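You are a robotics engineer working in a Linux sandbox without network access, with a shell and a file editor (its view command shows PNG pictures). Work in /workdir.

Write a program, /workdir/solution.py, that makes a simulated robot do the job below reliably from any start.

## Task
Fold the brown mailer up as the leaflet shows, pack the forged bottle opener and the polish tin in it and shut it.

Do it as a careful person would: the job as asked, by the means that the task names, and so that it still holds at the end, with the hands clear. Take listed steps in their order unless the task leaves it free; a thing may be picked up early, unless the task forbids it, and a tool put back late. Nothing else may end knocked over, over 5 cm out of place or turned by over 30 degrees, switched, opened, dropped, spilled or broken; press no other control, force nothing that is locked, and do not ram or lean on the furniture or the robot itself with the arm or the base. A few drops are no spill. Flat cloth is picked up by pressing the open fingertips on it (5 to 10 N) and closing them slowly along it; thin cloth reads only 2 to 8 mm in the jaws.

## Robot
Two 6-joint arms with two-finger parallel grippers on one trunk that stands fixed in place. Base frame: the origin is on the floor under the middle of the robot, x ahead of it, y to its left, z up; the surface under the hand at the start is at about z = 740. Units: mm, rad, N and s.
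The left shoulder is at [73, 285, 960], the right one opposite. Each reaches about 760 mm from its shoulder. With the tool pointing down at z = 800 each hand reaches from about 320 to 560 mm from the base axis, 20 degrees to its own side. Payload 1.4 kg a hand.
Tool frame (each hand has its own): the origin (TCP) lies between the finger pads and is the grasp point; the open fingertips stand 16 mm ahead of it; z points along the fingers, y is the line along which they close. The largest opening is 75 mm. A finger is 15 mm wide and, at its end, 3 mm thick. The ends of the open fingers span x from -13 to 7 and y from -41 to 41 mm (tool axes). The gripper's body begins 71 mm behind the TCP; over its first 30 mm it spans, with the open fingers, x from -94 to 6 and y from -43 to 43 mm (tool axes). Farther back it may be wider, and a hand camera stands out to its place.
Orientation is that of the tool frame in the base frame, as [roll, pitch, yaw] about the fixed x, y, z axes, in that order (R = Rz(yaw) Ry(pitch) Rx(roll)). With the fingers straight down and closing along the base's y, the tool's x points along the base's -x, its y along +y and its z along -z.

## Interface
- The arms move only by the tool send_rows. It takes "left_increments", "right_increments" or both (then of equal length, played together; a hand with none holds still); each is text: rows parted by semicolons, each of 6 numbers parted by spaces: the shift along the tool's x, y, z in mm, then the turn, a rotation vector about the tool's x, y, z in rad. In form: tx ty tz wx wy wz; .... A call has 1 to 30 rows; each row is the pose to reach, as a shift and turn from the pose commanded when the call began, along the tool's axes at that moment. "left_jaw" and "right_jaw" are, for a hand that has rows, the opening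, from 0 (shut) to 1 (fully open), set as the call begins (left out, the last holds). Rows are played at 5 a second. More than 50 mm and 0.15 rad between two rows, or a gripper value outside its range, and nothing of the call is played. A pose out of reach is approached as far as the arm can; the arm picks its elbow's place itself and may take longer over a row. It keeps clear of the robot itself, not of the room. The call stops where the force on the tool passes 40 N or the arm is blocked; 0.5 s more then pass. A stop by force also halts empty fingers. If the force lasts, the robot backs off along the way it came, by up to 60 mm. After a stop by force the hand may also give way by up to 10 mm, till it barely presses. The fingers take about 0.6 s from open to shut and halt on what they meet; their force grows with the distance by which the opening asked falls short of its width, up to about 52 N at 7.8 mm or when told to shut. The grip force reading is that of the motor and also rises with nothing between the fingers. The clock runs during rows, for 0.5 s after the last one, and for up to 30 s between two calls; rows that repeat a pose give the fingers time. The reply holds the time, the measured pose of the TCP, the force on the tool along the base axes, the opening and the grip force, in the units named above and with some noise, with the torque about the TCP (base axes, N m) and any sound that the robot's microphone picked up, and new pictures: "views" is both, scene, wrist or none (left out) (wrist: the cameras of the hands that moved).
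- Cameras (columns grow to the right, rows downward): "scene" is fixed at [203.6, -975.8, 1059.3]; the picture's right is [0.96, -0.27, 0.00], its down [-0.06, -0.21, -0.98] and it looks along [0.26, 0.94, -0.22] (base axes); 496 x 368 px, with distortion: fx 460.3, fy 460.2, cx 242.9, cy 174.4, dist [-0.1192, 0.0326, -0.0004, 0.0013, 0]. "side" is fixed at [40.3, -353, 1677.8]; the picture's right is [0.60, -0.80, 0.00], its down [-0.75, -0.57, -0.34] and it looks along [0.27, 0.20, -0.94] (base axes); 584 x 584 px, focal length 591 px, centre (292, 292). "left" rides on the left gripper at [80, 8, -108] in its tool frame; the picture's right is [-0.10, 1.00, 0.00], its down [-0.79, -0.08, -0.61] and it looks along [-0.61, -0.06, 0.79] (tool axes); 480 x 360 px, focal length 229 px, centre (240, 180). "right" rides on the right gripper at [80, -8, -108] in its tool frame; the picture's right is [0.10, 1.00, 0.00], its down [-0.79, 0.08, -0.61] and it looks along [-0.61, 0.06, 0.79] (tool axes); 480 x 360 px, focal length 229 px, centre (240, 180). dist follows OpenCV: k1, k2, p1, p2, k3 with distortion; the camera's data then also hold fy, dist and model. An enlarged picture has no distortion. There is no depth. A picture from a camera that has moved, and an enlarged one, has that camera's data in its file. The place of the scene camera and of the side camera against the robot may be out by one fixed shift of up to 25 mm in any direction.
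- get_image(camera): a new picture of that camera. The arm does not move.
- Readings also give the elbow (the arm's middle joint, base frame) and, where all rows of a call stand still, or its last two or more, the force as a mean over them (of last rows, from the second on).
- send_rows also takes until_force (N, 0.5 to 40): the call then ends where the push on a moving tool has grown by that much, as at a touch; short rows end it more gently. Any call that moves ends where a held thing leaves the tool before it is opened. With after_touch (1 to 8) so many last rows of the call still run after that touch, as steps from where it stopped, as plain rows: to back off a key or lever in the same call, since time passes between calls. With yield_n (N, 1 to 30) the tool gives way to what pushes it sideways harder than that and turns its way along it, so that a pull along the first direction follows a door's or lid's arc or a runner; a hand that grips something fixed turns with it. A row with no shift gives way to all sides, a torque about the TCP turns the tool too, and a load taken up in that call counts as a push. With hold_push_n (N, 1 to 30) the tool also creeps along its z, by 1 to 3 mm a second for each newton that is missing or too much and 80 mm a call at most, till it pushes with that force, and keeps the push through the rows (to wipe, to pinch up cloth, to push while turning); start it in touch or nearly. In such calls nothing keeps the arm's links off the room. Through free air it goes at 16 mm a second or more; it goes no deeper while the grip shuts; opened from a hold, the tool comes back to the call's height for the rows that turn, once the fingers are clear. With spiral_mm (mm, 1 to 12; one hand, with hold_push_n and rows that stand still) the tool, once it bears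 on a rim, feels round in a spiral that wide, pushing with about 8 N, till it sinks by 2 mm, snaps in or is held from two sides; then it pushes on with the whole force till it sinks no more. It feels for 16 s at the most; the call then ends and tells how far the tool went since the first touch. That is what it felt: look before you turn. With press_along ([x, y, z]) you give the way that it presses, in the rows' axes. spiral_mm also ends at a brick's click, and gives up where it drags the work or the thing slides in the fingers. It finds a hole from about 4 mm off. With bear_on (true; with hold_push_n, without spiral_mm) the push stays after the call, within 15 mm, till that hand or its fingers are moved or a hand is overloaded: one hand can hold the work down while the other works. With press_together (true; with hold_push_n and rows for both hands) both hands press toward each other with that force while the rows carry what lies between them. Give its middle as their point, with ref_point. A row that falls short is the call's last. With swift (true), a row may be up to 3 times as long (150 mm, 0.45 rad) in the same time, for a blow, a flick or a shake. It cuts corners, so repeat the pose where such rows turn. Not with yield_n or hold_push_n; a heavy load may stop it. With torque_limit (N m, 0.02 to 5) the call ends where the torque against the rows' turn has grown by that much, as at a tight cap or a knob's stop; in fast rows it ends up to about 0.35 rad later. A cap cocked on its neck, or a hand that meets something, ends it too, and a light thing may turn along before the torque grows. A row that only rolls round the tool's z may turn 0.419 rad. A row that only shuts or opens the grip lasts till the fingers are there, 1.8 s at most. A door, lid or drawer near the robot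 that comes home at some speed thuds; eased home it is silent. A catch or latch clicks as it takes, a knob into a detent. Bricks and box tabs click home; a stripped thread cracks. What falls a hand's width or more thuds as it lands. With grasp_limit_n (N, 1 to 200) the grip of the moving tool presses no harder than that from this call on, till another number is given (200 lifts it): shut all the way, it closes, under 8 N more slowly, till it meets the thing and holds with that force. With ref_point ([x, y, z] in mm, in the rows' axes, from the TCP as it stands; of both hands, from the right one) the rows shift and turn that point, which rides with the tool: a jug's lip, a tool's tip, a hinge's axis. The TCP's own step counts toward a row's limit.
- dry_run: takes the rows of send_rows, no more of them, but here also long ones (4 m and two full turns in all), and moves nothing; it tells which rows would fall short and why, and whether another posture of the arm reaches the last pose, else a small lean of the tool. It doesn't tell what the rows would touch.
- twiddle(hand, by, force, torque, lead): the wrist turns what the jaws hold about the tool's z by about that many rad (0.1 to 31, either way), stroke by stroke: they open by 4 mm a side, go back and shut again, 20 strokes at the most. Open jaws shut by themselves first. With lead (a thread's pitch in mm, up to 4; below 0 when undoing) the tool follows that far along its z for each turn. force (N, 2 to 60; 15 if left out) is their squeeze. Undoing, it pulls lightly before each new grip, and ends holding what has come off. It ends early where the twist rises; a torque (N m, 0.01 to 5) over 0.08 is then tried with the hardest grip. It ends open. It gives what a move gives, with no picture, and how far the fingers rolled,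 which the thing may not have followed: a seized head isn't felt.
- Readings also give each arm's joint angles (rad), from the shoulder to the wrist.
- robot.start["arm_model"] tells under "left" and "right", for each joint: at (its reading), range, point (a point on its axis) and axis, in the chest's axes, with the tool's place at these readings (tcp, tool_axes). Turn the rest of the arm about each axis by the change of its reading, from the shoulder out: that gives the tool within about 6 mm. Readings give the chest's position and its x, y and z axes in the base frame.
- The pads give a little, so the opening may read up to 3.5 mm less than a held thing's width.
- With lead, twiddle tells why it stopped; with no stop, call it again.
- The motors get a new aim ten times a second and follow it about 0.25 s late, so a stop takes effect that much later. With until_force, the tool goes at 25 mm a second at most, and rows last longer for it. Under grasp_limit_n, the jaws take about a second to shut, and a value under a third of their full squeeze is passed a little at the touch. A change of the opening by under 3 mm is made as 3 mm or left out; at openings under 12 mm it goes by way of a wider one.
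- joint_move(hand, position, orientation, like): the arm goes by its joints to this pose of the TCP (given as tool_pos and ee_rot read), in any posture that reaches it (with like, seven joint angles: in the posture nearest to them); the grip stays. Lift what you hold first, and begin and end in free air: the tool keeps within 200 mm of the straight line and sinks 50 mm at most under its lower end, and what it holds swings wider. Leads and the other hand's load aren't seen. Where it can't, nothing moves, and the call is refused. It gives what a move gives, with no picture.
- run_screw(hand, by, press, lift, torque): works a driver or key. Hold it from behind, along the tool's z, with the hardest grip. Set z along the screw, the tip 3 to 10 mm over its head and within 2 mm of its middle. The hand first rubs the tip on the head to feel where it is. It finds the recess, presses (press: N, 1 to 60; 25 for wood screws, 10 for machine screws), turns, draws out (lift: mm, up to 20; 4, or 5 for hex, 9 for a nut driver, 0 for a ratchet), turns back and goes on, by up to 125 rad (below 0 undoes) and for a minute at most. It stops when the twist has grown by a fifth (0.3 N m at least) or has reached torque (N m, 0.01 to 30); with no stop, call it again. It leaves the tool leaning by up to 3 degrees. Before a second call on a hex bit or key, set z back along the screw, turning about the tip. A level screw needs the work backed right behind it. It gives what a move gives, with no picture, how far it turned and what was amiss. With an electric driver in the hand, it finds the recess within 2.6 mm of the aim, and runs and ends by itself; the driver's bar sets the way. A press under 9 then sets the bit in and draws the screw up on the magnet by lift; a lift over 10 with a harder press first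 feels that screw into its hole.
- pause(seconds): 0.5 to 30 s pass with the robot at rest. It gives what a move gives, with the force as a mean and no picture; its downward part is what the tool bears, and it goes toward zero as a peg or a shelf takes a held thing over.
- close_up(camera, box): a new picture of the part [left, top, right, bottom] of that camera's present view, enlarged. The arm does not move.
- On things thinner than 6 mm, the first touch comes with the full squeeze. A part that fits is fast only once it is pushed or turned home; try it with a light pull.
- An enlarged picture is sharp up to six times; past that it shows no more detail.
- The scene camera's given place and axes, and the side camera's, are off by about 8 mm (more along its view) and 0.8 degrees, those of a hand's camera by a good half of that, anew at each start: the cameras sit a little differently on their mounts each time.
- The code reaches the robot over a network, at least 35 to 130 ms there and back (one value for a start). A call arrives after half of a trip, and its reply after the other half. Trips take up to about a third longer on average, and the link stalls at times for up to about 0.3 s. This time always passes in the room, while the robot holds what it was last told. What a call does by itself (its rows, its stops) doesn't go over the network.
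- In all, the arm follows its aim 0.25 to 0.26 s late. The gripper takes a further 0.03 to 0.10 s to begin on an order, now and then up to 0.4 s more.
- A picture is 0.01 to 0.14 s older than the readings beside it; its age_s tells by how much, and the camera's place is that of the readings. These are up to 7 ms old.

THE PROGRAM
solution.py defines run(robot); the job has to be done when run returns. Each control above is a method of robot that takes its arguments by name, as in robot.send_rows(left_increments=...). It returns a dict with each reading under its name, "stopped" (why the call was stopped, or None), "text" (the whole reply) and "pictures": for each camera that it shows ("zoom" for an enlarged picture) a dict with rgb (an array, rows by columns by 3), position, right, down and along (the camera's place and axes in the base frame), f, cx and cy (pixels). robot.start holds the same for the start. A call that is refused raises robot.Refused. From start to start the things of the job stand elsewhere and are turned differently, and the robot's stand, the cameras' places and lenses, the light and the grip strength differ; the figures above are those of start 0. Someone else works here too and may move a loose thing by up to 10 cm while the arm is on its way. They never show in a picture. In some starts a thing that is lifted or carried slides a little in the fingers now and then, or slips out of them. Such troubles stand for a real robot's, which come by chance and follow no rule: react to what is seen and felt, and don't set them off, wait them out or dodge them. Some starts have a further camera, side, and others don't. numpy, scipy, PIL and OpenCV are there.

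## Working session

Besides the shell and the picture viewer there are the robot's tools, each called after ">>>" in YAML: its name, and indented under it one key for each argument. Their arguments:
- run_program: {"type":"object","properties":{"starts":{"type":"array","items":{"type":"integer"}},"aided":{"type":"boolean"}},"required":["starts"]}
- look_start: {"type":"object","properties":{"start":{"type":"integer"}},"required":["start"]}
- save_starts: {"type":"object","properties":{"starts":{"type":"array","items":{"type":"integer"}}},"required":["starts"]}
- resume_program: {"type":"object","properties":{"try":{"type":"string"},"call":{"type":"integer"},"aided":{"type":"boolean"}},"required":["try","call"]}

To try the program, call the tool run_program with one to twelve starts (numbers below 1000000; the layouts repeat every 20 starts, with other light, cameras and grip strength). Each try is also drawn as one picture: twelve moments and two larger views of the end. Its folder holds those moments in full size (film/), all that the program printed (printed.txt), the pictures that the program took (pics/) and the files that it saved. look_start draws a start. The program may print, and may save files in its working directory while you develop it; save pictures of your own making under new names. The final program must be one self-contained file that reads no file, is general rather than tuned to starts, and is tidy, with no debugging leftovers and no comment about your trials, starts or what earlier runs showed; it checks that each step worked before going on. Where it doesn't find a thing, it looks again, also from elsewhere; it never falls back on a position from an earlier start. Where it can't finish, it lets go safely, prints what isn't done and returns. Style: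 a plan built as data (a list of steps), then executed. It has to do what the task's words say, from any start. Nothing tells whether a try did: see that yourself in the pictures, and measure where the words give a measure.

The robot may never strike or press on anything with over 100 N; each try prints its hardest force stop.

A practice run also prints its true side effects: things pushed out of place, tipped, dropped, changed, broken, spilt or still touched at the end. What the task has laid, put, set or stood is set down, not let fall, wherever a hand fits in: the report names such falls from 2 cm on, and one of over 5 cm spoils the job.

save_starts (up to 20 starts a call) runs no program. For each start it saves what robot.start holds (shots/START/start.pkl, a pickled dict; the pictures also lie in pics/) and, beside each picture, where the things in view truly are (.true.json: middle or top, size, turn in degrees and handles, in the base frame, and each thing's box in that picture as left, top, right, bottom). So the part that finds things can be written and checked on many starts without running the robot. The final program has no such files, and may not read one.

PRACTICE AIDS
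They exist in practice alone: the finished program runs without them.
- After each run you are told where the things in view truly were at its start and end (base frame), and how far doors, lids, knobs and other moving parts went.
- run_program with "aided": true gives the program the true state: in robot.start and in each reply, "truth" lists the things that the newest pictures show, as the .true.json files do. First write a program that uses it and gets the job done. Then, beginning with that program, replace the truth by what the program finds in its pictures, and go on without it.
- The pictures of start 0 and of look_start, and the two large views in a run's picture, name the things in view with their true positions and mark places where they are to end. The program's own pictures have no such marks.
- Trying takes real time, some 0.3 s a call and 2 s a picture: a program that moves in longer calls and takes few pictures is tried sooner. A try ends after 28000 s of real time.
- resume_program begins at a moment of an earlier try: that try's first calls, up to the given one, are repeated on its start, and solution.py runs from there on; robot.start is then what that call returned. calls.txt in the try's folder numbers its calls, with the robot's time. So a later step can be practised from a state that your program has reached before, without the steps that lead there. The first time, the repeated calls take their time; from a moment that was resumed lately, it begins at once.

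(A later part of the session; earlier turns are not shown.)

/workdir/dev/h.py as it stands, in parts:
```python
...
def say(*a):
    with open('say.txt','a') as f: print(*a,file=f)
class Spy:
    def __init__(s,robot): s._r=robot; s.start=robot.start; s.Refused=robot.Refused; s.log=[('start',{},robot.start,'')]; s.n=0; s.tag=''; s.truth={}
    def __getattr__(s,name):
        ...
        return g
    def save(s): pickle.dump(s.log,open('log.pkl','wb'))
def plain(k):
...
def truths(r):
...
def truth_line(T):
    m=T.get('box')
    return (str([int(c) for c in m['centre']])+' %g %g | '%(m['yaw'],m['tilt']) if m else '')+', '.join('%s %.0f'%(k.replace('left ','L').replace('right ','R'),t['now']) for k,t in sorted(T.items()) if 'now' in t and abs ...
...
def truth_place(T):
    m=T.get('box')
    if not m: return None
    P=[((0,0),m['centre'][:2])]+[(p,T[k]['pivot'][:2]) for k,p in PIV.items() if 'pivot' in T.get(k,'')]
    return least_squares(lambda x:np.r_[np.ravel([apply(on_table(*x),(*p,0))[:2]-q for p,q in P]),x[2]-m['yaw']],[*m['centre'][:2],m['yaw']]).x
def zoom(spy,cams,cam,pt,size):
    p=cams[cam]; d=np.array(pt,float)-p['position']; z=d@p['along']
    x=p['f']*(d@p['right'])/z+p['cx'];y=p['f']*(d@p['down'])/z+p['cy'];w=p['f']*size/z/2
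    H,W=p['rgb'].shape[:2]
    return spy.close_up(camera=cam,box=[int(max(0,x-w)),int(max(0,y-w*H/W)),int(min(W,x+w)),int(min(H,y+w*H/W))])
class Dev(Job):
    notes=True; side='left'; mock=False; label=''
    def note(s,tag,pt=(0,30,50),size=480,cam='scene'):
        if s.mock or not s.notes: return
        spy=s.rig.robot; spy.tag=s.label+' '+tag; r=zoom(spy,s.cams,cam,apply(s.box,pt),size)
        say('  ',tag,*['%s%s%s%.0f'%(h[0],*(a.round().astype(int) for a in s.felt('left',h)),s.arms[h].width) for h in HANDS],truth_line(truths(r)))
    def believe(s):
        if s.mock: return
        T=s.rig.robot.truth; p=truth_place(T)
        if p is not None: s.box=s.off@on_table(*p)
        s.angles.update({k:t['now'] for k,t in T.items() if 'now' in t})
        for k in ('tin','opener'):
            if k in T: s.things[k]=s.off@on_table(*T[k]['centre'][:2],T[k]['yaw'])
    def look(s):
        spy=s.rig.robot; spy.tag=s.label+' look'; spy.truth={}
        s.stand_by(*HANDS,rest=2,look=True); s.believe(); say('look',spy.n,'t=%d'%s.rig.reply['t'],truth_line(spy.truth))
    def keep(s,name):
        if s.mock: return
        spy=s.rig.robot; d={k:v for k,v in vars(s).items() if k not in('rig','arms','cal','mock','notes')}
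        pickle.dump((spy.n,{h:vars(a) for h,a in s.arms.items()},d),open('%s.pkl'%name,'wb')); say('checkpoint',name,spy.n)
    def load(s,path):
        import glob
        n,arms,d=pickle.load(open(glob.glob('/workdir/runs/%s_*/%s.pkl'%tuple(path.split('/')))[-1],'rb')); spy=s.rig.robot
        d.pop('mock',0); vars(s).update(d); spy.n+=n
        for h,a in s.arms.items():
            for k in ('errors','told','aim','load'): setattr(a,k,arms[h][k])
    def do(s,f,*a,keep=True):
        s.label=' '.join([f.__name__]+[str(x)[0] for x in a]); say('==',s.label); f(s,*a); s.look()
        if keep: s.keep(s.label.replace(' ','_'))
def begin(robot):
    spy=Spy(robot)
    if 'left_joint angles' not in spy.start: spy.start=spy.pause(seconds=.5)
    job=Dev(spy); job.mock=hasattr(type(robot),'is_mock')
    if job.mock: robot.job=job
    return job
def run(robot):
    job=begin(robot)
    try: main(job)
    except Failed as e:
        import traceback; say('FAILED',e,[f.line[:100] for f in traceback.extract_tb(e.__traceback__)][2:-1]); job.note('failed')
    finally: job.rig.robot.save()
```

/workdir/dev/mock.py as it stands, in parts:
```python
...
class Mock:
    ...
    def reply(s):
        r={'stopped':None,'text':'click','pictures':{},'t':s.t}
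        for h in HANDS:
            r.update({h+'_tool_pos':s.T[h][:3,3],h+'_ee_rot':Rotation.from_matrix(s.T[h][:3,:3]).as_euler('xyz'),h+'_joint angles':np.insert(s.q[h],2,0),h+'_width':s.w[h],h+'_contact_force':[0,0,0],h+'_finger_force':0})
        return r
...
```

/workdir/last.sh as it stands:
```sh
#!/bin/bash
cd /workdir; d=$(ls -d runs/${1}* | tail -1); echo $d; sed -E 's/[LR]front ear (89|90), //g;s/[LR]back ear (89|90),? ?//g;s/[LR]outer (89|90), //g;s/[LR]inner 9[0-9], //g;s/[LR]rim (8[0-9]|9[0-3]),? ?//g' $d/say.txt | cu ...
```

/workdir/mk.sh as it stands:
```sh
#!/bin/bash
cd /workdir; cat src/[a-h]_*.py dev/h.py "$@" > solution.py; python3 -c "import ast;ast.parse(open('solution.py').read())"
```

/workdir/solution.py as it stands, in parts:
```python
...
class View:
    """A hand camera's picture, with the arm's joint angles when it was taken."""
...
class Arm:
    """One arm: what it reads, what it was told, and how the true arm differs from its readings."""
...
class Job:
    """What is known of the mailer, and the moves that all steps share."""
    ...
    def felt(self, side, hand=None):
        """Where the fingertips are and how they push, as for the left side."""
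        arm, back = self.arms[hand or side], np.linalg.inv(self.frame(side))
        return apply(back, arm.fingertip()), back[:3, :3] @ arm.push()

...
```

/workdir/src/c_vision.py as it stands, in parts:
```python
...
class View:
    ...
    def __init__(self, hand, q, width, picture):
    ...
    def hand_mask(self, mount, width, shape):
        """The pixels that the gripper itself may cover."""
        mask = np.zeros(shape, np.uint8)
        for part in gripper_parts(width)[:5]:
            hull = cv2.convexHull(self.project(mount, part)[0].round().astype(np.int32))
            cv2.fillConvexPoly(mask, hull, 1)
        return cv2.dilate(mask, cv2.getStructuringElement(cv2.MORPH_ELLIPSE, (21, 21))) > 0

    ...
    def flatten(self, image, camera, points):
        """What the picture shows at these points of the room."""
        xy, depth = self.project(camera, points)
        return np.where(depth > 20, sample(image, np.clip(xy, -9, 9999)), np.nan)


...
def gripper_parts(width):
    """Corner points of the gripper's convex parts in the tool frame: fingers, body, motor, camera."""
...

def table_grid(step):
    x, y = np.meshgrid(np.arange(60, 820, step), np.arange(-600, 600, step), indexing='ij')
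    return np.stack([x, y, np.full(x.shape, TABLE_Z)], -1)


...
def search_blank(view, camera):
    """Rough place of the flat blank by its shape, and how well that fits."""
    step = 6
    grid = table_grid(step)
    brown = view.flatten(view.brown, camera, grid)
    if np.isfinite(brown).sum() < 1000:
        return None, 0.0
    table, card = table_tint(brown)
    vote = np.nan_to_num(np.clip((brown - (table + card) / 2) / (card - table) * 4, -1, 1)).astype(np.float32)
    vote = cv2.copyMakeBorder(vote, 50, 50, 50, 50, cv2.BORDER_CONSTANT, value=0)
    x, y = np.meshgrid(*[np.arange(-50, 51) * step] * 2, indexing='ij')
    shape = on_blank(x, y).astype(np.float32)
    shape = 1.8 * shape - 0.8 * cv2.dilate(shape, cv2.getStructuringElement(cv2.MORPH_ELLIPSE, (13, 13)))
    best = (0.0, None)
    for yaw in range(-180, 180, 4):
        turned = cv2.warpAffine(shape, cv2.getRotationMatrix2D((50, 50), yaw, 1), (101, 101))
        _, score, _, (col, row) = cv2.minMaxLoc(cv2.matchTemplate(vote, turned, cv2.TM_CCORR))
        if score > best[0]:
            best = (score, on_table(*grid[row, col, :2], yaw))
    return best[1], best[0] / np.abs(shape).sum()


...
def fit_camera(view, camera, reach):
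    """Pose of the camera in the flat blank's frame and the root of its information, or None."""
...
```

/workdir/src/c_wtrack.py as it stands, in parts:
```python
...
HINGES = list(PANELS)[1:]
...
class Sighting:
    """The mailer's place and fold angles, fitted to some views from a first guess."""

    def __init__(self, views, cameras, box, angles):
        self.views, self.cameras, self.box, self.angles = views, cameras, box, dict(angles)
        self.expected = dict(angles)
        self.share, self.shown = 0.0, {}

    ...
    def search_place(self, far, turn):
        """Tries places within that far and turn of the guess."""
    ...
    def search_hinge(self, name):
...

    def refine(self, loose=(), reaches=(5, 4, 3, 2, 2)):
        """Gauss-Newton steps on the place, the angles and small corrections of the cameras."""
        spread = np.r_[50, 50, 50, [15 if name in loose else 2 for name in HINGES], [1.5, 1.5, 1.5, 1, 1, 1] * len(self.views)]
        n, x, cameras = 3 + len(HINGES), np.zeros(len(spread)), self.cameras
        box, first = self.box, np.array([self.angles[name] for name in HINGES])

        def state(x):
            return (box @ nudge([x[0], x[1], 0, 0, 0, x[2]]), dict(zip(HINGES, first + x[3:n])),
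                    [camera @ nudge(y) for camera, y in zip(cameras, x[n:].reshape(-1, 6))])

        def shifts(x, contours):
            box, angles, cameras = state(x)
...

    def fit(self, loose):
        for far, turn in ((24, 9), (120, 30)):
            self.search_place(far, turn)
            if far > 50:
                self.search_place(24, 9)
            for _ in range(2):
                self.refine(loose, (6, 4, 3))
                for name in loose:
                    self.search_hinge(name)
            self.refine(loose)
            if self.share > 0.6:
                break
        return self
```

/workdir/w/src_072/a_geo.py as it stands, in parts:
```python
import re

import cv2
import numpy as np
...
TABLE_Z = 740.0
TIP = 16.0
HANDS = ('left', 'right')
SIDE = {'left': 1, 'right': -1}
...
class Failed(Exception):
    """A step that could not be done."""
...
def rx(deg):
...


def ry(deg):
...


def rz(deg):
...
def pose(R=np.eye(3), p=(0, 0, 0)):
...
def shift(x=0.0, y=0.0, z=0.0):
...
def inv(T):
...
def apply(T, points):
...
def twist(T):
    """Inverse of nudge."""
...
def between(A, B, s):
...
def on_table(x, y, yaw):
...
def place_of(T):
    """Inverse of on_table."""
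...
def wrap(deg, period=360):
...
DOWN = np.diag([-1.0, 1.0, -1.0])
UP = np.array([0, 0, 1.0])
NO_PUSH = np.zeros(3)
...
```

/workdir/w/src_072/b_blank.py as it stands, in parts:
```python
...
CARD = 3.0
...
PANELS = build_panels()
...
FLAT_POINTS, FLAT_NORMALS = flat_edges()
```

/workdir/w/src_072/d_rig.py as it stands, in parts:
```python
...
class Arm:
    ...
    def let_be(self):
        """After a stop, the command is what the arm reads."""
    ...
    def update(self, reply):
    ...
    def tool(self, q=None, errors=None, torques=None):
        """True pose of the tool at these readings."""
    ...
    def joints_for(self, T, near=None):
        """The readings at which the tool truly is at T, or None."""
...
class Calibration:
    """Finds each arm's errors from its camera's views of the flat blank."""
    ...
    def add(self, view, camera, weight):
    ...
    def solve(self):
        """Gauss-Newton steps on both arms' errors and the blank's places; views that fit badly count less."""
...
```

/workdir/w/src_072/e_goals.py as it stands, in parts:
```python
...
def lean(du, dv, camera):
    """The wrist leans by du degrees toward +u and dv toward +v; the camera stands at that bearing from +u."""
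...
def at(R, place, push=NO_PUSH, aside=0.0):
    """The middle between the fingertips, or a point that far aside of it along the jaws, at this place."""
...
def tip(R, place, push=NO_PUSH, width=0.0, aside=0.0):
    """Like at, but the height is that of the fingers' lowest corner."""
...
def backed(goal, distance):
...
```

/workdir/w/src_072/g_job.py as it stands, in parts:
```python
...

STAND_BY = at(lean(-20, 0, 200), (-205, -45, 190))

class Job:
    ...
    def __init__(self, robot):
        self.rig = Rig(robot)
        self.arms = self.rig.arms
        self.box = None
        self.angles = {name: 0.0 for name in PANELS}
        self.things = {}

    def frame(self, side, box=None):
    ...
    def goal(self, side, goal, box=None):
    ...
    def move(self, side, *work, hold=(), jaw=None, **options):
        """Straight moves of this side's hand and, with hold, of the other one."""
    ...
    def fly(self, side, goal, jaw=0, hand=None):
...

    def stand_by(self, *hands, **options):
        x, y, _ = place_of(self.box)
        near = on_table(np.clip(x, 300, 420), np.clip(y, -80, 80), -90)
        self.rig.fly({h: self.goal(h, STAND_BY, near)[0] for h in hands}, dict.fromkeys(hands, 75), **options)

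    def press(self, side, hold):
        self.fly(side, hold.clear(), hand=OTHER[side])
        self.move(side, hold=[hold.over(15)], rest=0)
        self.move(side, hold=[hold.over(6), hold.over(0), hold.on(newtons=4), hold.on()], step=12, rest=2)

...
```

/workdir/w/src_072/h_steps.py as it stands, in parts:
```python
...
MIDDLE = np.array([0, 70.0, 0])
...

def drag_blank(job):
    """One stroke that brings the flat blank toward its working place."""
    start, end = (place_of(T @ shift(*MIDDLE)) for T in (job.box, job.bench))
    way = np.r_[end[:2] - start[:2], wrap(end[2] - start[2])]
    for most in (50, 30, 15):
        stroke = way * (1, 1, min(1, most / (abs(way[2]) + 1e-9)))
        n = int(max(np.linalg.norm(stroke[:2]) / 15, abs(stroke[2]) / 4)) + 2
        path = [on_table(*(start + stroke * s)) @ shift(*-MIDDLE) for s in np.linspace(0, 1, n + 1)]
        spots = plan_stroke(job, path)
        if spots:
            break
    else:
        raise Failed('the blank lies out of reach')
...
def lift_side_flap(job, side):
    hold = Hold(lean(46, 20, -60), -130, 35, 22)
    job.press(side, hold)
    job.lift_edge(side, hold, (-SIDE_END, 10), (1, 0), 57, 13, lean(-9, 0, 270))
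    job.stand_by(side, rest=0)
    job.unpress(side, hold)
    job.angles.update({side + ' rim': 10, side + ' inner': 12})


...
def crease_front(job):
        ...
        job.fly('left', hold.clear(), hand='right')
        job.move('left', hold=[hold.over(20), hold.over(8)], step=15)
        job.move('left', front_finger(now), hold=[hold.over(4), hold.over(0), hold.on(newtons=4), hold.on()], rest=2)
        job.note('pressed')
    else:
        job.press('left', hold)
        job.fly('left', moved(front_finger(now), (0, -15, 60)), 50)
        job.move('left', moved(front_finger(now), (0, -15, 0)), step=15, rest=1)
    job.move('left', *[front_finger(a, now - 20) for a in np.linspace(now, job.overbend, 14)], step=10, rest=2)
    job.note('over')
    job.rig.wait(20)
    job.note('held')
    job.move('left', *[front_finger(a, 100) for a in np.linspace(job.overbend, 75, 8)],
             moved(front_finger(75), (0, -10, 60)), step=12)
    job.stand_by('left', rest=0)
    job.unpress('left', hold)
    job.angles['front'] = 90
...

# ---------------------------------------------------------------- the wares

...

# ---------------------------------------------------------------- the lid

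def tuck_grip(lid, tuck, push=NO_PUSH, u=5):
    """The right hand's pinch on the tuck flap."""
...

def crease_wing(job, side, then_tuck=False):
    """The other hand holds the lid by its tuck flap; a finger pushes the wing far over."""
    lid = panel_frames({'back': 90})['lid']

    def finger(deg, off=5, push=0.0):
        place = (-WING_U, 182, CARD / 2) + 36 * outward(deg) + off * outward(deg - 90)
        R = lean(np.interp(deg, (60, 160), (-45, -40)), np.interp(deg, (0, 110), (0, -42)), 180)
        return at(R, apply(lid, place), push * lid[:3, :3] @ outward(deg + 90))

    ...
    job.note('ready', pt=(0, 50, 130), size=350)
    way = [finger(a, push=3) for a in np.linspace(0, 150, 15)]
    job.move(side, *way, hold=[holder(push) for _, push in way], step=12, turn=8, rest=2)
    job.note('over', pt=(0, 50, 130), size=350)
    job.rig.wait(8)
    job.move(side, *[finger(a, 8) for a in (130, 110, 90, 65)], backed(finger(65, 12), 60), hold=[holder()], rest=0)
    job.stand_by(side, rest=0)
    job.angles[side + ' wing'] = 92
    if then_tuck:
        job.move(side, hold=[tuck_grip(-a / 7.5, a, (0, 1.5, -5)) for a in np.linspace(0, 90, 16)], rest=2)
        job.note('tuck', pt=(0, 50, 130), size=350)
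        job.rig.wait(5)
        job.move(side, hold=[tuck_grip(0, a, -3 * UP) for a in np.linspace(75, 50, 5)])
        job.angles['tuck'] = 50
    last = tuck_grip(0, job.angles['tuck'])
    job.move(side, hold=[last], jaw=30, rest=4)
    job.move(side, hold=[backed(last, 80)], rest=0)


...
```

```bash
cd /workdir && python3 - <<'E'
s=open('src/c_vision.py').read()
s=s.replace('''def table_grid(step):
    x, y = np.meshgrid(np.arange(60, 820, step), np.arange(-600, 600, step), indexing='ij')
    return np.stack([x, y, np.full(x.shape, TABLE_Z)], -1)
''','''def table_grid(step, height=0.0):
    x, y = np.meshgrid(np.arange(60, 820, step), np.arange(-600, 600, step), indexing='ij')
    return np.stack([x, y, np.full(x.shape, TABLE_Z + height)], -1)


def disc(size):
    return cv2.getStructuringElement(cv2.MORPH_ELLIPSE, (size, size))
''').replace("cv2.getStructuringElement(cv2.MORPH_ELLIPSE, (21, 21))","disc(21)").replace("cv2.getStructuringElement(cv2.MORPH_ELLIPSE, (13, 13))","disc(13)")
s+='''def blobs(mask, unseen, grid):
    """Middle, bearing, length, width and area of each patch in the mask that is wholly in view."""
    count, labels = cv2.connectedComponents(cv2.morphologyEx(mask.astype(np.uint8), cv2.MORPH_CLOSE, disc(3)))
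    cut = labels[cv2.dilate(unseen.astype(np.uint8), disc(3)) > 0]
    for k in np.setdiff1d(np.flatnonzero(np.bincount(labels.ravel(), minlength=count) > 150), np.r_[0, cut]):
        points = grid[labels == k][:, :2]
        mean = points.mean(0)
        axes = np.linalg.svd(points - mean, full_matrices=False)[2]
        low, high = np.percentile((points - mean) @ axes.T, (0.3, 99.7), axis=0)
        yield mean + axes[0] * (low[0] + high[0]) / 2, np.degrees(np.arctan2(*axes[0, ::-1])), *(high - low), 4 * len(points)


def find_ware(name, view, camera):
    """Places where the view shows the green tin or the dark, long opener."""
    grid = table_grid(2, 11)
    light, brown, green = (view.flatten(image, camera, grid) for image in (view.light, view.brown, view.green))
    unseen = np.isnan(light) | (np.linalg.norm(grid[..., :2] - camera[:2, 3], axis=-1) > 2 * (camera[2, 3] - TABLE_Z))
    if unseen.all():
        return []
    brown, green = brown - np.percentile(brown[~unseen], 30), green - np.median(green[~unseen])
    if name == 'tin':
        found = [b for b in blobs(green > 0.09, unseen, grid) if 42 < b[2] < 90 and 38 < b[3] < 64 and b[4] > 1200]
    else:
        ground = cv2.morphologyEx(np.nan_to_num(light), cv2.MORPH_CLOSE, disc(31))
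        dark = (light < 0.62 * ground) & (np.abs(brown) < 0.075) & (green < 0.06)
        found = [b for b in blobs(dark, unseen, grid) if 115 < b[2] < 170 and 22 < b[3] < 66 and 1700 < b[4] < 6500]
    return [on_table(*b[0], b[1]) for b in found]


'''
open('src/c_vision.py','w').write(s)

s=open('src/c_wtrack.py').read()
s=s.replace("""    def __init__(self, views, cameras, box, angles):
        self.views, self.cameras, self.box, self.angles = views, cameras, box, dict(angles)
""","""    def __init__(self, views, cameras, box, angles, locked):
        self.views, self.cameras, self.box, self.angles, self.locked = views, cameras, box, dict(angles), locked
""")
s=s.replace("""        spread = np.r_[50, 50, 50, [15 if name in loose else 2 for name in HINGES], [1.5, 1.5, 1.5, 1, 1, 1] * len(self.views)]
""","""        play = [0.01 if name in self.locked else 15 if name in loose else 2 for name in HINGES]
        spread = np.r_[50, 50, 50, play, [1.5, 1.5, 1.5, 1, 1, 1] * len(self.views)]
""")
i=s.index("    def fit(self, loose):")
s=s[:i]+'''    def doubtful(self):
        """The hinges whose panels should show in the views but do not."""
        return [name for name in HINGES if name not in self.locked and self.shown[name][0] < 0.5 * self.shown[name][1] - 2]

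    def fit(self, loose, far):
        if far:
            self.search_place(120, 30)
        self.search_place(24, 9)
        loose = [name for name in loose if name not in self.locked]
        for _ in range(2):
            self.refine(loose, (6, 4, 3))
            loose += [name for name in self.doubtful() if name not in loose and self.share > 0.5]
            for name in sorted(loose, key=HINGES.index):
                self.search_hinge(name)
        self.refine(loose)
        return self


'''
open('src/c_wtrack.py','w').write(s)

s=open('src/g_job.py').read()
s=s.replace("STAND_BY = at(lean(-20, 0, 200), (-205, -45, 190))","""VIEWPOINTS = [at(lean(-35, -5, 205), (-228, -55, 205)), at(lean(-20, -25, 235), (-165, -110, 230)),
              at(lean(-25, 0, 190), (-250, 0, 225))]""")
s=s.replace("""        self.box = None
        self.angles = {name: 0.0 for name in PANELS}
        self.things = {}
""","""        self.calibration = Calibration(self.arms)
        self.box = self.bench = self.front = self.far = None
        self.angles = dict.fromkeys(HINGES, 0.0)
        self.locked, self.things, self.packed = set(), {}, set()
        self.attempt = 0
""")
old=s[s.index("    def stand_by("):s.index("    def press(")]
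new='''    def stand_by(self, *hands, viewpoint=VIEWPOINTS[0], **options):
        x, y, _ = place_of(self.box)
        near = on_table(np.clip(x, 300, 420), np.clip(y, -80, 80), -90)
        self.rig.fly({h: self.goal(h, viewpoint, near)[0] for h in hands}, dict.fromkeys(hands, 75), **options)

    def look(self, loose=()):
        """Finds the mailer's place and folds anew; the named hinges may have turned far."""
        views, best = [], None
        for viewpoint in VIEWPOINTS:
            self.stand_by(*HANDS, viewpoint=viewpoint, rest=2, look=True, grasp_limit_n=200)
            views = views[-2:] + self.rig.views()
            cameras = [self.arms[view.hand].camera(view.q) for view in views]
            for far in (False, True):
                seen = Sighting(views, cameras, self.box, self.angles, self.locked).fit(loose, far)
                best = seen if best is None or seen.share > best.share else best
                if best.share > 0.7:
                    break
            if best.share > 0.7:
                break
        if best.share < 0.5:
            raise Failed('the mailer is not to be seen')
        self.box, self.angles = best.box, best.angles
        return best

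    def let_go(self):
        """Eases off, opens the jaws a little and draws both hands back and up."""
        for hand, arm in self.arms.items():
            arm.let_be()
            here, low = arm.tool(), arm.tool()[2, 3] < TABLE_Z + 180
            for goals in ([here], [here @ shift(z=-35), shift(z=40) @ here @ shift(z=-60)]) if low else ():
                try:
                    self.rig.move({hand: goals}, {hand: min(75, arm.width + 8)}, step=12, rest=2, grasp_limit_n=200)
                except (Failed, self.rig.robot.Refused) as trouble:
                    print(f'While letting go: {trouble}')

'''
s=s.replace(old,new)
open('src/g_job.py','w').write(s)

s=open('src/h_steps.py').read()
a=s.index('# ---------------------------------------------------------------- the wares'); b=s.index('# ---------------------------------------------------------------- the lid')
s=s[:a].rstrip()+'\n\n\n'+s[b:]
open('src/h_steps.py','w').write(s+'\n\n')
E
cat > src/h_asurvey.py <<'E'
# ---------------------------------------------------------------- looking round
# Poses of the left hand as x, y, height over the table, and its turn inward, pitch and roll.

BLANK_SURVEY = [(300, 230, 280, 35, 5, 0), (380, 230, 240, 80, 0, 0), (400, 260, 280, 30, 15, 0), (270, 200, 260, 70, -10, 0)]
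WARE_SURVEY = [(290, 300, 260, 0, 0, 0), (430, 290, 260, 0, 15, 0), (290, 300, 250, 0, -22, 0),
               (360, 400, 270, -25, 10, 0), (380, 180, 270, 0, 10, 0), (330, 330, 270, 70, 0, 0)]
CLOSE_SURVEY = [(0, 150, 130, 60, 0, 0), (40, 130, 110, 110, 10, -10), (0, 140, 100, 20, -5, 30),
                (20, 140, 120, 0, 25, 0), (-20, 130, 90, 90, -20, 20), (-40, 150, 110, -30, 10, 20),
                (20, 130, 120, 70, 30, -25), (0, 130, 90, 45, 0, 0)]


def views_from(job, place, hands=HANDS, middle=(0, 0)):
    x, y, height, turn, pitch, roll = place
    poses = {h: pose(rz(-SIDE[h] * turn) @ ry(-pitch) @ rx(-SIDE[h] * roll) @ DOWN,
                     (middle[0] + x, middle[1] + SIDE[h] * y, TABLE_Z + height)) for h in hands}
    poses = {h: T for h, T in poses.items() if job.arms[h].joints_for(T) is not None}
    if not poses:
        return []
    job.rig.fly(poses, dict.fromkeys(poses, 75), rest=2, look=True)
    return job.rig.views()


def find_blank(job):
    """Finds the flat blank, and from where it lies the room that the table offers."""
    for place in BLANK_SURVEY:
        found = []
        for view in views_from(job, place):
            camera = job.arms[view.hand].camera(view.q)
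            box, score = search_blank(view, camera)
            fit = box is not None and fit_camera(view, inv(box) @ camera, 30)
            if fit:
                found.append((score, box, view, fit))
        if len(found) == 2 and abs(wrap(place_of(found[0][1])[2] - place_of(found[1][1])[2])) < 15:
            break
    else:
        raise Failed('the blank is not to be seen')
    job.box = between(found[0][1], found[1][1], 0.5)
    return [(view, fit) for _, _, view, fit in found]


def calibrate(job):
    """Learns both arms' errors from close views of the blank, which must lie still meanwhile."""
    calibration = job.calibration
    before = len(calibration.sightings), len(calibration.places), {h: a.errors for h, a in job.arms.items()}
    first = find_blank(job)
    calibration.places.append(place_of(job.box))
    for view, fit in first:
        calibration.add(view, *fit)
    middle = apply(job.box, (0, 40, 0))
    for place in CLOSE_SURVEY[:8 if before[1] else 5]:
        calibration.solve()
        for view in views_from(job, place, middle=(np.clip(middle[0], 300, 430), 0.7 * middle[1])):
            fit = fit_camera(view, inv(on_table(*calibration.places[-1])) @ job.arms[view.hand].camera(view.q), 20)
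            if fit:
                calibration.add(view, *fit)
    calibration.solve()
    job.box = on_table(*calibration.places[-1])
    if not before[1]:
        reach = apply(job.box, FLAT_POINTS)[:, 0]
        job.front, job.far = reach.min(), np.clip(reach.max() - 255, 385, 415)
        job.bench = on_table(np.clip(reach.max() - 245, 278, 305), 0, -90)
    then = job.box
    job.look()
    if np.abs(twist(inv(then) @ job.box)).max() > 6:
        del calibration.sightings[before[0]:], calibration.places[before[1]:]
        for hand, errors in before[2].items():
            job.arms[hand].errors = errors
        raise Failed('the blank has moved meanwhile')


E
cat > src/h_awares.py <<'E'
# ---------------------------------------------------------------- the wares

Ware = namedtuple('Ware', 'hand width newtons half_length R place')
WARES = {'opener': Ware('right', 18, 200, 50, lean(10, -15, 0), (0, 22)),
         'tin': Ware('left', 49, 30, 0, lean(0, -20, 270), (0, -19))}
GRIP_HEIGHT, LOW_CARRY, HIGH_CARRY, HOVER = 4.0, 20, 70, 85
GRIP_LEANS = [(0, 0), (15, 0), (-15, 0), (0, 14), (0, -14), (15, 14), (15, -14), (28, 0), (-24, 0), (28, 14), (28, -14), (40, 0)]
PARKING = [(x, y) for y in (375, 430, 330) for x in (390, 450, 330, 270)]


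def locate(job, name):
    """Looks for a ware from one place after another."""
    hand = WARES[name].hand
    for place in WARE_SURVEY:
        for view in views_from(job, place, [hand]):
            found = find_ware(name, view, job.arms[hand].camera(view.q))
            if found:
                job.things[name] = min(found, key=lambda T: np.linalg.norm(T[:2, 3] - job.box[:2, 3]))
                return
    raise Failed(f'the {name} is not to be seen')


def grip_at(R, place, height=0.0, push=NO_PUSH):
    return tip(R, (place[0], place[1], TABLE_Z + GRIP_HEIGHT + height), push)


def can_pose(arm, T):
    """Whether the arm reaches this pose with the hand clear of the table and of the robot's own plate."""
    points = apply(T, np.vstack(gripper_parts(0)[4:]))
    plate = np.hypot(np.maximum(points[:, 0] - 160, 0), np.maximum(points[:, 2] - 856, 0))
    return plate.min() > 25 and points[:, 2].min() > TABLE_Z + 9 and arm.joints_for(T) is not None


def bearing_of(R):
    return np.degrees(np.arctan2(R[1, 0], R[0, 0]))


def grips(job, name, lies, R):
    """The ways in which a hand that leans like R, turned about the upright, can take a ware: the easiest first."""
    arm, (x, y, yaw) = job.arms[WARES[name].hand], place_of(lies)
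    bearings = (yaw, yaw + 180) if name == 'opener' else range(0, 360, 20)
    found = [turned for turned in (rz(bearing - bearing_of(R)) @ R for bearing in bearings)
             if all(can_pose(arm, grip_at(turned, (x, y), height)[0]) for height in (0, HOVER))]
    return sorted(found, key=lambda turned: abs(arm.joints_for(grip_at(turned, (x, y))[0])[5]))


def route(arm, R, start, R_end, end):
    """A low way from one grip to another on which the hand only turns about the upright, or None."""
    short, s = wrap(bearing_of(R_end) - bearing_of(R)), np.linspace(0, 1, 13)
    early, late = np.minimum(2 * s, 1), np.maximum(2 * s - 1, 0)
    for turn in (short, short - 360 * np.sign(short)):
        for gone, turned in ((s, s), (early, late), (late, early)):
            way = [grip_at(rz(turn * t) @ R, start[:2] + g * (end[:2] - start[:2]), LOW_CARRY) for g, t in zip(gone, turned)]
            if all(can_pose(arm, T) for T, _ in way):
                return way
    return None


def packing_way(job, name, lies, box):
    """The grip and the low way by which a ware gets beside the tray, or None."""
    ware = WARES[name]
    R_end, beside = box[:3, :3] @ ware.R, apply(box, (-205 * SIDE[ware.hand], -15, 0))
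    ways = ((R, route(job.arms[ware.hand], R, lies[:3, 3], R_end, beside)) for R in grips(job, name, lies, R_end))
    return next((way for way in ways if way[1]), None)


def in_the_way(job, name, lies):
    """Whether a ware that lies there is in the way of the blank or the fingers."""
    start, way = place_of(job.box @ shift(*MIDDLE)), way_to_bench(job)
    work = [on_table(x, 0, -90) for x in np.linspace(job.bench[0, 3], job.far, 5)]
    swept = [on_table(*(start + way * (s, s, t))) @ shift(*-MIDDLE)
             for s in np.linspace(0, 1, 7) for t in np.linspace(0, 1, 2 + int(abs(way[2]) / 8))]
    fingers = [(u, v, 0) for u in (-255, 255) for v in (-40, 0, 40)]
    points = np.vstack([apply(box, FLAT_POINTS[::3]) for box in work + swept] + [apply(box, fingers) for box in work])
    along, across, _ = apply(inv(lies), points).T
    return np.hypot(np.maximum(np.abs(along) - WARES[name].half_length, 0), across).min() < 45


def parking_way(job, name, lies):
    """The grip and the low way by which a ware gets to a free place from which it can be packed, or None."""
    ware = WARES[name]
    arm, tray = job.arms[ware.hand], on_table(job.far, 0, -90)
    places = (on_table(x, y * SIDE[ware.hand], place_of(lies)[2] + turn)
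              for x, y in PARKING if x > job.front + 80 for turn in (0, 40, -40, 80, -80))
    for place in places:
        if not in_the_way(job, name, place) and packing_way(job, name, place, tray):
            for R in (R for along, across in GRIP_LEANS for R in grips(job, name, lies, lean(along, across, 0))):
                R_end = place[:3, :3] @ lies[:3, :3].T @ R
                way = all(can_pose(arm, grip_at(R_end, place[:2, 3], h)[0]) for h in (0, HOVER)) and route(
                    arm, R, lies[:3, 3], R_end, place[:3, 3])
                if way:
                    return R, way
    return None


def is_parked(job, name):
    lies = job.things[name]
    return not in_the_way(job, name, lies) and bool(packing_way(job, name, lies, on_table(job.far, 0, -90)))


def check_held(job, name):
    if abs(job.arms[WARES[name].hand].width - WARES[name].width) > 8:
        del job.things[name]
        raise Failed(f'the {name} is not in the hand')


def pick_up(job, name, plan_way):
    """Hovers over a ware till it is seen where it was thought to be, takes it and carries it along the planned way."""
    ware, rig = WARES[name], job.rig
    hand, opening = ware.hand, min(75, ware.width + 35)
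    for _ in range(4):
        lies = job.things[name]
        planned = plan_way(lies)
        if not planned:
            raise Failed(f'the {name} cannot be taken where it lies')
        rig.fly({hand: grip_at(planned[0], lies[:2, 3], HOVER)[0]}, {hand: 75}, rest=2, look=True, grasp_limit_n=200)
        found = [T for T in find_ware(name, rig.views()[0], job.arms[hand].camera())
                 if np.linalg.norm(T[:2, 3] - lies[:2, 3]) < 150]
        if not found:
            locate(job, name)
            continue
        job.things[name] = found[0]
        turn = wrap(place_of(found[0])[2] - place_of(lies)[2], 180) if name == 'opener' else 0
        if np.linalg.norm(found[0][:2, 3] - lies[:2, 3]) < 20 and abs(turn) < 12:
            break
    else:
        raise Failed(f'the {name} is not where it was seen')
    start = found[0][:2, 3]
    R, way = plan_way(found[0]) if name == 'opener' and abs(turn) > 2 else planned
    rig.move({hand: [grip_at(R, start, 35)]}, {hand: opening}, rest=0)
    rig.move({hand: [grip_at(R, start)]}, step=15, rest=2)
    rig.move({hand: [grip_at(R, start)]}, {hand: 0}, rest=7, grasp_limit_n=ware.newtons)
    job.note('gripped', pt=apply(inv(job.box), (*start, 750)), size=300)
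    check_held(job, name)
    rig.move({hand: [grip_at(R, start, LOW_CARRY)]}, step=10, rest=0)
    rig.move({hand: way[1:]}, rest=0)
    check_held(job, name)
    return way[-1][0][:3, :3]


def set_down(job, name, R, place, height):
    hand, rig = WARES[name].hand, job.rig
    rig.move({hand: [grip_at(R, place, height + 12)]}, step=12, rest=0)
    rig.move({hand: [grip_at(R, place, height), grip_at(R, place, height, -3 * UP)]}, step=5, rest=2)
    job.note('set', pt=apply(inv(job.box), (*place[:2], 750)), size=300)
    check_held(job, name)
    rig.move({hand: [grip_at(R, place, height)]}, {hand: WARES[name].width + 10}, rest=4, grasp_limit_n=200)
    rig.move({hand: [backed(grip_at(R, place, height), HOVER + 10)]}, step=15, rest=2, look=True)
    return rig.views()[0]


def park(job, name):
    """Puts a ware aside, out of the way of the folding."""
    arm = job.arms[WARES[name].hand]
    R = pick_up(job, name, lambda lies: parking_way(job, name, lies))
    view = set_down(job, name, R, apply(arm.tool(arm.aim), (0, 0, TIP)), 0)
    del job.things[name]
    for found in find_ware(name, view, arm.camera()):
        job.things[name] = found


def pack(job, name):
    ware = WARES[name]
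    R = pick_up(job, name, lambda lies: packing_way(job, name, lies, job.box))
    beside, place = apply(job.box, (-205 * SIDE[ware.hand], -15, 0)), apply(job.box, (*ware.place, 0))
    job.rig.move({ware.hand: [grip_at(R, beside, HIGH_CARRY), grip_at(R, place, HIGH_CARRY)]}, rest=0)
    check_held(job, name)
    set_down(job, name, R, place, CARD)
    job.packed.add(name)


E
cat > src/h_xplan.py <<'E'
# ---------------------------------------------------------------- the plan

Step = namedtuple('Step', 'name action args hinges done tries', defaults=[3])


def folded(*hinges, least):
    return lambda job: sum(job.angles[name] for name in hinges) >= least


def build_plan():
    plan = [Step('find the blank', calibrate, (), None, lambda job: len(job.calibration.places) > 0)]
    for name in WARES:
        plan += [Step(f'find the {name}', locate, (name,), None, lambda job, n=name: n in job.things, 6),
                 Step(f'put the {name} aside', park, (name,), None, lambda job, n=name: n in job.packed or is_parked(job, n), 4)]
    plan += [Step('draw the blank to its working place', drag_blank, (), (), is_at_bench, 12),
             Step('learn the arms anew at the working place', calibrate, (), None, lambda job: len(job.calibration.places) > 1)]
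    for side in HANDS:
        flap = (side + ' rim', side + ' inner')
        plan += [Step(f'lift the {side} side flap', lift_side_flap, (side,), flap, folded(*flap, least=15), 4),
                 Step(f'crease the {side} rim', crease_rim, (side,), flap, folded(*flap, least=35))]
    for side in HANDS:
        ear = (side + ' back ear',)
        plan += [Step(f'lift the {side} back ear', lift_back_ear, (side,), ear, folded(*ear, least=13), 4),
                 Step(f'fold the {side} back ear', crease_back_ear, (side,), ear, folded(*ear, least=82))]
    plan += [Step('raise the back wall', raise_back, (), ('back',), folded('back', least=32)),
             Step('raise the front wall', crease_front, (), ('front', 'back'), folded('front', least=76), 4)]
    for side in HANDS:
        ear = (side + ' front ear',)
        plan += [Step(f'fold the {side} front ear', crease_front_ear, (side,), ear, folded(*ear, least=82))]
    for side, action in zip(HANDS, (roll_first_side, roll_second_side)):
        wall = ('back', side + ' outer', side + ' rim', side + ' inner')
        plan += [Step(f'roll the {side} wall in', action, (), wall, lambda job, n=wall[1]: n in job.locked)]
    plan += [Step(f'pack the {name}', pack, (name,), (), lambda job, n=name: n in job.packed, 4) for name in WARES]
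    for side in HANDS:
        wing = side + ' wing'
        plan += [Step(f'fold the {side} wing', crease_wing, (side,), (wing, 'lid', 'tuck'), folded(wing, least=85))]
    return plan + [Step('tuck the lid in', shut, (), ('lid', 'tuck'), folded('lid', least=81))]


def execute(job, plan):
    """Does the first step that is not done, and looks at what came of it, until all are done."""
    tries = Counter()
    while step := next((step for step in plan if not step.done(job)), None):
        job.attempt = tries[step.name]
        tries[step.name] += 1
        if job.attempt >= step.tries:
            raise Failed(f'could not {step.name}')
        job.begin(step)
        try:
            step.action(job, *step.args)
        except (Failed, job.rig.robot.Refused) as trouble:
            job.trouble(step, trouble)
            job.let_go()
        if step.hinges is not None:
            job.look(step.hinges)
        job.end(step)


E
python3 - <<'E'
s=open('/workdir/src/a_geo.py').read()
s=s.replace("import re\n","import re\nfrom collections import Counter, namedtuple\n")
open('/workdir/src/a_geo.py','w').write(s)
s=open('/workdir/src/h_steps.py').read()
s=s.replace('''def drag_blank(job):
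    """One stroke that brings the flat blank toward its working place."""
    start, end = (place_of(T @ shift(*MIDDLE)) for T in (job.box, job.bench))
    way = np.r_[end[:2] - start[:2], wrap(end[2] - start[2])]
''','''def way_to_bench(job):
    """The shift of the blank's middle and the turn that bring it to its working place; none once a wall is up."""
    start, end = (place_of(T @ shift(*MIDDLE)) for T in (job.box, job.bench))
    return np.r_[end[:2] - start[:2], wrap(end[2] - start[2])] * (job.angles['back'] < 20)


def is_at_bench(job):
    leeway = (12, 12, 4) if len(job.calibration.places) < 2 else (25, 35, 8)
    return np.all(np.abs(way_to_bench(job)) < leeway)


def drag_blank(job):
    """One stroke that brings the flat blank toward its working place."""
    start, way = place_of(job.box @ shift(*MIDDLE)), way_to_bench(job)
''')
s=s.replace("""    job.stand_by(side, rest=0)
    job.angles.update({side + ' outer': 90, side + ' rim': 90, side + ' inner': 90})
""","""        job.angles.update({'front': 90, 'back': 90, side + ' front ear': 90, side + ' back ear': 90,
                           side + ' outer': 90, side + ' rim': 82, side + ' inner': 98})
        job.locked |= {'front', 'back', *(f'{side} {name}' for name in ('front ear', 'back ear', 'outer', 'rim', 'inner'))}
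    job.stand_by(side, rest=0)
""")
s=s.replace("job.overbend","146 + 6 * job.attempt")
s=s.replace("def crease_wing(job, side, then_tuck=False):","def crease_wing(job, side):")
a=s.index("    if then_tuck:"); b=s.index("    last = tuck_grip(0, job.angles['tuck'])")
s=s[:a]+s[b:]
open('/workdir/src/h_steps.py','w').write(s)
E
grep -n "146 + 6" src/h_steps.py
```

```text
215:    job.move('left', *[front_finger(a, now - 20) for a in np.linspace(now, 146 + 6 * job.attempt, 14)], step=10, rest=2)
219:    job.move('left', *[front_finger(a, 100) for a in np.linspace(146 + 6 * job.attempt, 75, 8)],
```

```bash
cd /workdir && python3 - <<'E'
s=open('dev/h.py').read()
a=s.index("class Dev(Job):"); b=s.index("def begin(robot):")
new='''class Dev(Job):
    notes=False; side='left'; mock=False; label=''; off=None; stop=None; seen=None
    def note(s,tag,pt=(0,30,50),size=480,cam='scene'):
        if s.mock or not s.notes or (s.notes is not True and not any(n in s.label for n in s.notes)): return
        spy=s.rig.robot; spy.tag=s.label+' '+tag; r=zoom(spy,s.cams,cam,apply(s.box,pt),size)
        say('  ',tag,*['%s%s%s%.0f'%(h[0],*(a.round().astype(int) for a in s.felt('left',h)),s.arms[h].width) for h in HANDS],truth_line(truths(r)))
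    def look(s,loose=()):
        if s.mock: return s.stand_by(*HANDS)
        spy=s.rig.robot; spy.tag=s.label+' look'; spy.truth={}; s.seen=None
        spy.looks.append((len(spy.log),s.box,dict(s.angles),set(s.locked),loose,{h:a.errors for h,a in s.arms.items()}))
        s.seen=Job.look(s,loose); return s.seen
    def begin(s,step):
        if s.stop and s.stop in step.name: raise KeyboardInterrupt
        s.label=step.action.__name__+''.join(' '+str(x)[0] for x in step.args); s.rig.robot.tag=s.label; s.seen=None; s.t0=time.time()
    def trouble(s,step,e):
        import traceback; say('  TROUBLE',s.label,s.rig.robot.n,str(e)[:110],[f'{f.name}:{f.lineno}' for f in traceback.extract_tb(e.__traceback__)][1:-2]); s.note('failed')
    def end(s,step):
        if s.mock: return
        spy=s.rig.robot; T=spy.truth; p=truth_place(T); out=[]
        if s.seen:
            if p is not None and s.off is None: s.off=s.box@inv(on_table(*p)); out+=['off',place_of(s.box)-p]
            out+=['%.2f'%s.seen.share,place_of(s.box).round()]
            if p is not None: out+=['err',place_of(s.box)-place_of(s.off@on_table(*p))]
            out+=['%s %.0f/%.0f'%(k.replace('left ','L').replace('right ','R'),s.angles[k],T[k]['now'] if k in T else np.nan) for k in HINGES if (k in (step.hinges or ()) and k not in s.locked) or (k in T and abs(T[k]['now']-s.angles[k])>6)]
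        for k in step.args:
            if k in s.things and k in T: out+=[k,place_of(s.things[k]).round(),'true',T[k]['centre'],T[k]['yaw'],T[k]['tilt']]
        say('OK ' if step.done(s) else 'NOT',s.label,'#%d'%s.attempt,'n=%d'%spy.n,'t=%d'%s.rig.reply['t'],*out)
        d={k:v for k,v in vars(s).items() if k not in('rig','arms','calibration','mock','notes','seen','stop')}
        os.makedirs('cp',exist_ok=True); pickle.dump((spy.n,{h:vars(a) for h,a in s.arms.items()},d,s.calibration.places,s.calibration.sightings),open('cp/%d.pkl'%spy.n,'wb'))
    def load(s,run,n):
        import glob
        n,arms,d,s.calibration.places,s.calibration.sightings=pickle.load(open(glob.glob('/workdir/runs/%s_*/cp/%d.pkl'%(run,n))[-1],'rb')); spy=s.rig.robot
        vars(s).update(d); spy.n+=n
        for h,a in s.arms.items():
            for k in ('errors','told','aim','load'): setattr(a,k,arms[h][k])
'''
s=s[:a]+new+'''def begin(robot):
    spy=Spy(robot)
    if 'left_joint angles' not in spy.start: spy.start=spy.pause(seconds=.5)
    job=Dev(spy); job.mock=hasattr(type(robot),'is_mock')
    job.cams={k:{**v,'rgb':v['rgb'][...,0]*0} for k,v in (robot.start.get('pictures') or {}).items() if k in('scene','side')}
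    if job.mock: robot.job=job
    return job
def run(robot):
    job=begin(robot); t0=time.time()
    try: main(job); say('DONE')
    except Failed as e: say('FAILED',e); job.let_go()
    except KeyboardInterrupt: say('STOPPED')
    finally: say('real %d s'%(time.time()-t0),truth_line(job.rig.robot.truth)); job.rig.robot.save()
'''
s=s.replace("s.tag=''; s.truth={}","s.tag=''; s.truth={}; s.looks=[]").replace("def save(s): pickle.dump(s.log,open('log.pkl','wb'))","def save(s): pickle.dump(s.log,open('log.pkl','wb')); pickle.dump(s.looks,open('looks.pkl','wb'))")
open('dev/h.py','w').write(s)
E
cat > dev/all.py <<'E'
def main(job):
    execute(job,build_plan())
E
./mk.sh dev/all.py; python3 -m pyflakes solution.py 2>&1 | head; df -h . | tail -1; du -sh runs
```

```text
python3.13: No module named pyflakes
/dev/vda        252G  3.1G   79G   4% /
1.5G	runs
```

>>> run_program:
  starts: [3]
  aided: true

```text
start 3: the program ran to its end; ended at 123 s after 40 calls; force stops 0; side effects: none; picture: runs/073_start3/film.png
truly, at the start (base frame, mm): brown mailer middle [386.0, -96.0, 741.0], turned -91.0 degrees; forged bottle opener middle [577.0, -291.0, 750.0], turned 169.0 degrees; brown mailer inside top [390.0, -97.0, 743.0], turned -91.0 degrees; polish tin middle [527.0, 222.0, 750.0], turned 143.0 degrees; brown mailer right inner wall middle [382.0, -281.0, 741.0], turned to 0.0 degrees (shut 90.0, open 0.0); brown mailer right wall top middle [383.0, -251.0, 741.0], turned to 0.0 degrees (shut 90.0, open 0.0); brown mailer right front ear middle [302.0, -215.0, 741.0], turned to -0.0 degrees (shut 90.0, open 0.0); brown mailer right outer wall middle [384.0, -221.0, 741.0], turned to -0.0 degrees (shut 90.0, open 0.0); brown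 mailer left inner wall middle [389.0, 88.0, 741.0], turned to 0.0 degrees (shut 90.0, open 0.0)
truly, at the end (base frame, mm): brown mailer middle [386.0, -96.0, 741.0], turned -91.0 degrees; forged bottle opener middle [577.0, -291.0, 750.0], turned 169.0 degrees; brown mailer inside top [390.0, -97.0, 743.0], turned -91.0 degrees; polish tin middle [527.0, 222.0, 750.0], turned 143.0 degrees; brown mailer left inner wall middle [389.0, 88.0, 741.0], turned to 0.0 degrees (shut 90.0, open 0.0); brown mailer left wall top middle [389.0, 58.0, 741.0], turned to 0.0 degrees (shut 90.0, open 0.0); brown mailer left front ear middle [307.0, 25.0, 741.0], turned to -0.0 degrees (shut 90.0, open 0.0); brown mailer left outer wall middle [388.0, 28.0, 741.0], turned to -0.0 degrees (shut 90.0, open 0.0); brown mailer right front ear middle [302.0, -215.0, 741.0], turned to -0.0 degrees (shut 90.0, open 0.0); brown mailer right inner wall middle [382.0, -281.0, 741.0], turned to 0.0 degrees (shut 90.0, open 0.0); brown mailer right wall top middle [383.0, -251.0, 741.0], turned to 0.0 degrees (shut 90.0, open 0.0); brown mailer right outer wall middle [384.0, -221.0, 741.0], turned to -0.0 degrees (shut 90.0, open 0.0); brown mailer left back ear middle [470.0, 22.0, 741.0], turned to 0.0 degrees (shut 90.0, open 0.0); brown mailer right back ear middle [465.0, -218.0, 741.0], turned to 0.0 degrees (shut 90.0, open 0.0); brown mailer front wall middle [303.0, -95.0, 741.0], turned to 0.0 degrees (shut 90.0, open 0.0); brown mailer left lid wing middle [554.0, 7.0, 741.0], turned to 0.0 degrees (shut 90.0, open 0.0)
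truly, parts that move: brown mailer right inner wall turns from 90 (shut) to 0 (open) degrees: 0 at the start, 0 to 0 on the way, 0 at the end; brown mailer right wall top turns from 90 (shut) to 0 (open) degrees: 0 at the start, 0 to 0 on the way, 0 at the end; brown mailer right front ear turns from 90 (shut) to 0 (open) degrees: -0 at the start, -0 to -0 on the way, -0 at the end; brown mailer right outer wall turns from 90 (shut) to 0 (open) degrees: -0 at the start, -0 to -0 on the way, -0 at the end; brown mailer left inner wall turns from 90 (shut) to 0 (open) degrees: 0 at the start, 0 to 0 on the way, 0 at the end; brown mailer front wall turns from 90 (shut) to 0 (open) degrees: 0 at the start, 0 to 0 on the way, 0 at the end; brown mailer right back ear turns from 90 (shut) to 0 (open) degrees: 0 at the start, 0 to 0 on the way, 0 at the end; brown mailer left wall top turns from 90 (shut) to 0 (open) degrees: 0 at the start, 0 to 0 on the way, 0 at the end
```

```bash
cd /workdir && ./last.sh
```

```text
runs/073_start3
OK  calibrate #0 n=7 t=23 off [-5.4  0.5 -0.1] 0.92 [380. -96. -91.] err [0. 0. 0.]
OK  locate o #0 n=8 t=26 opener [ 570. -292.  -10.] true [577.0, -291.0, 750.0] 169.0 0
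  TROUBLE park o 16 the opener is not where it was seen []
NOT park o #0 n=16 t=50 opener [ 570. -293.  -10.] true [577.0, -291.0, 750.0] 169.0 0
  TROUBLE park o 24 the opener is not where it was seen []
NOT park o #1 n=24 t=75 opener [ 569. -294.  -10.] true [577.0, -291.0, 750.0] 169.0 0
  TROUBLE park o 32 the opener is not where it was seen []
NOT park o #2 n=32 t=99 opener [ 570. -294.  -10.] true [577.0, -291.0, 750.0] 169.0 0
  TROUBLE park o 40 the opener is not where it was seen []
NOT park o #3 n=40 t=123 opener [ 570. -294.  -10.] true [577.0, -291.0, 750.0] 169.0 0
FAILED could not put the opener aside
real 130 s [386, -96, 741] -91 0 | 
```

```bash
cd /workdir && cat > w/t2.py <<'E'
import runpy,pickle,sys,glob,time,numpy as np,cv2
G=runpy.run_path('/workdir/solution.py'); globals().update({k:v for k,v in G.items() if not k.startswith('__')})
d=glob.glob('/workdir/runs/%s*'%sys.argv[1])[0]; L=pickle.load(open(d+'/log.pkl','rb'))
cp=pickle.load(open(sorted(glob.glob(d+'/cp/*'))[0],'rb')); A={h:Arm(h) for h in HANDS}; ims=[]
for i in map(int,sys.argv[2:]):
    r=L[i][2]
    for h in HANDS:
        if h not in r['pictures']: continue
        a=A[h]; a.errors=cp[1][h]['errors']; a.update(r); V=View(h,a.q,a.width,r['pictures'][h]); C=a.camera()
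        print(i,h,L[i][3],[place_of(T) for n in WARES for T in find_ware(n,V,C)])
        im=r['pictures'][h]['rgb'][:,:,::-1].copy(); im[np.isnan(V.light)]//=2; ims.append(im)
cv2.imwrite('w/o.png',np.hstack(ims))
E
python3 w/t2.py 073 8 9
```

```text
8 right locate o [array([ 569.7, -292.2,   -9.9])]
9 right park o []
```

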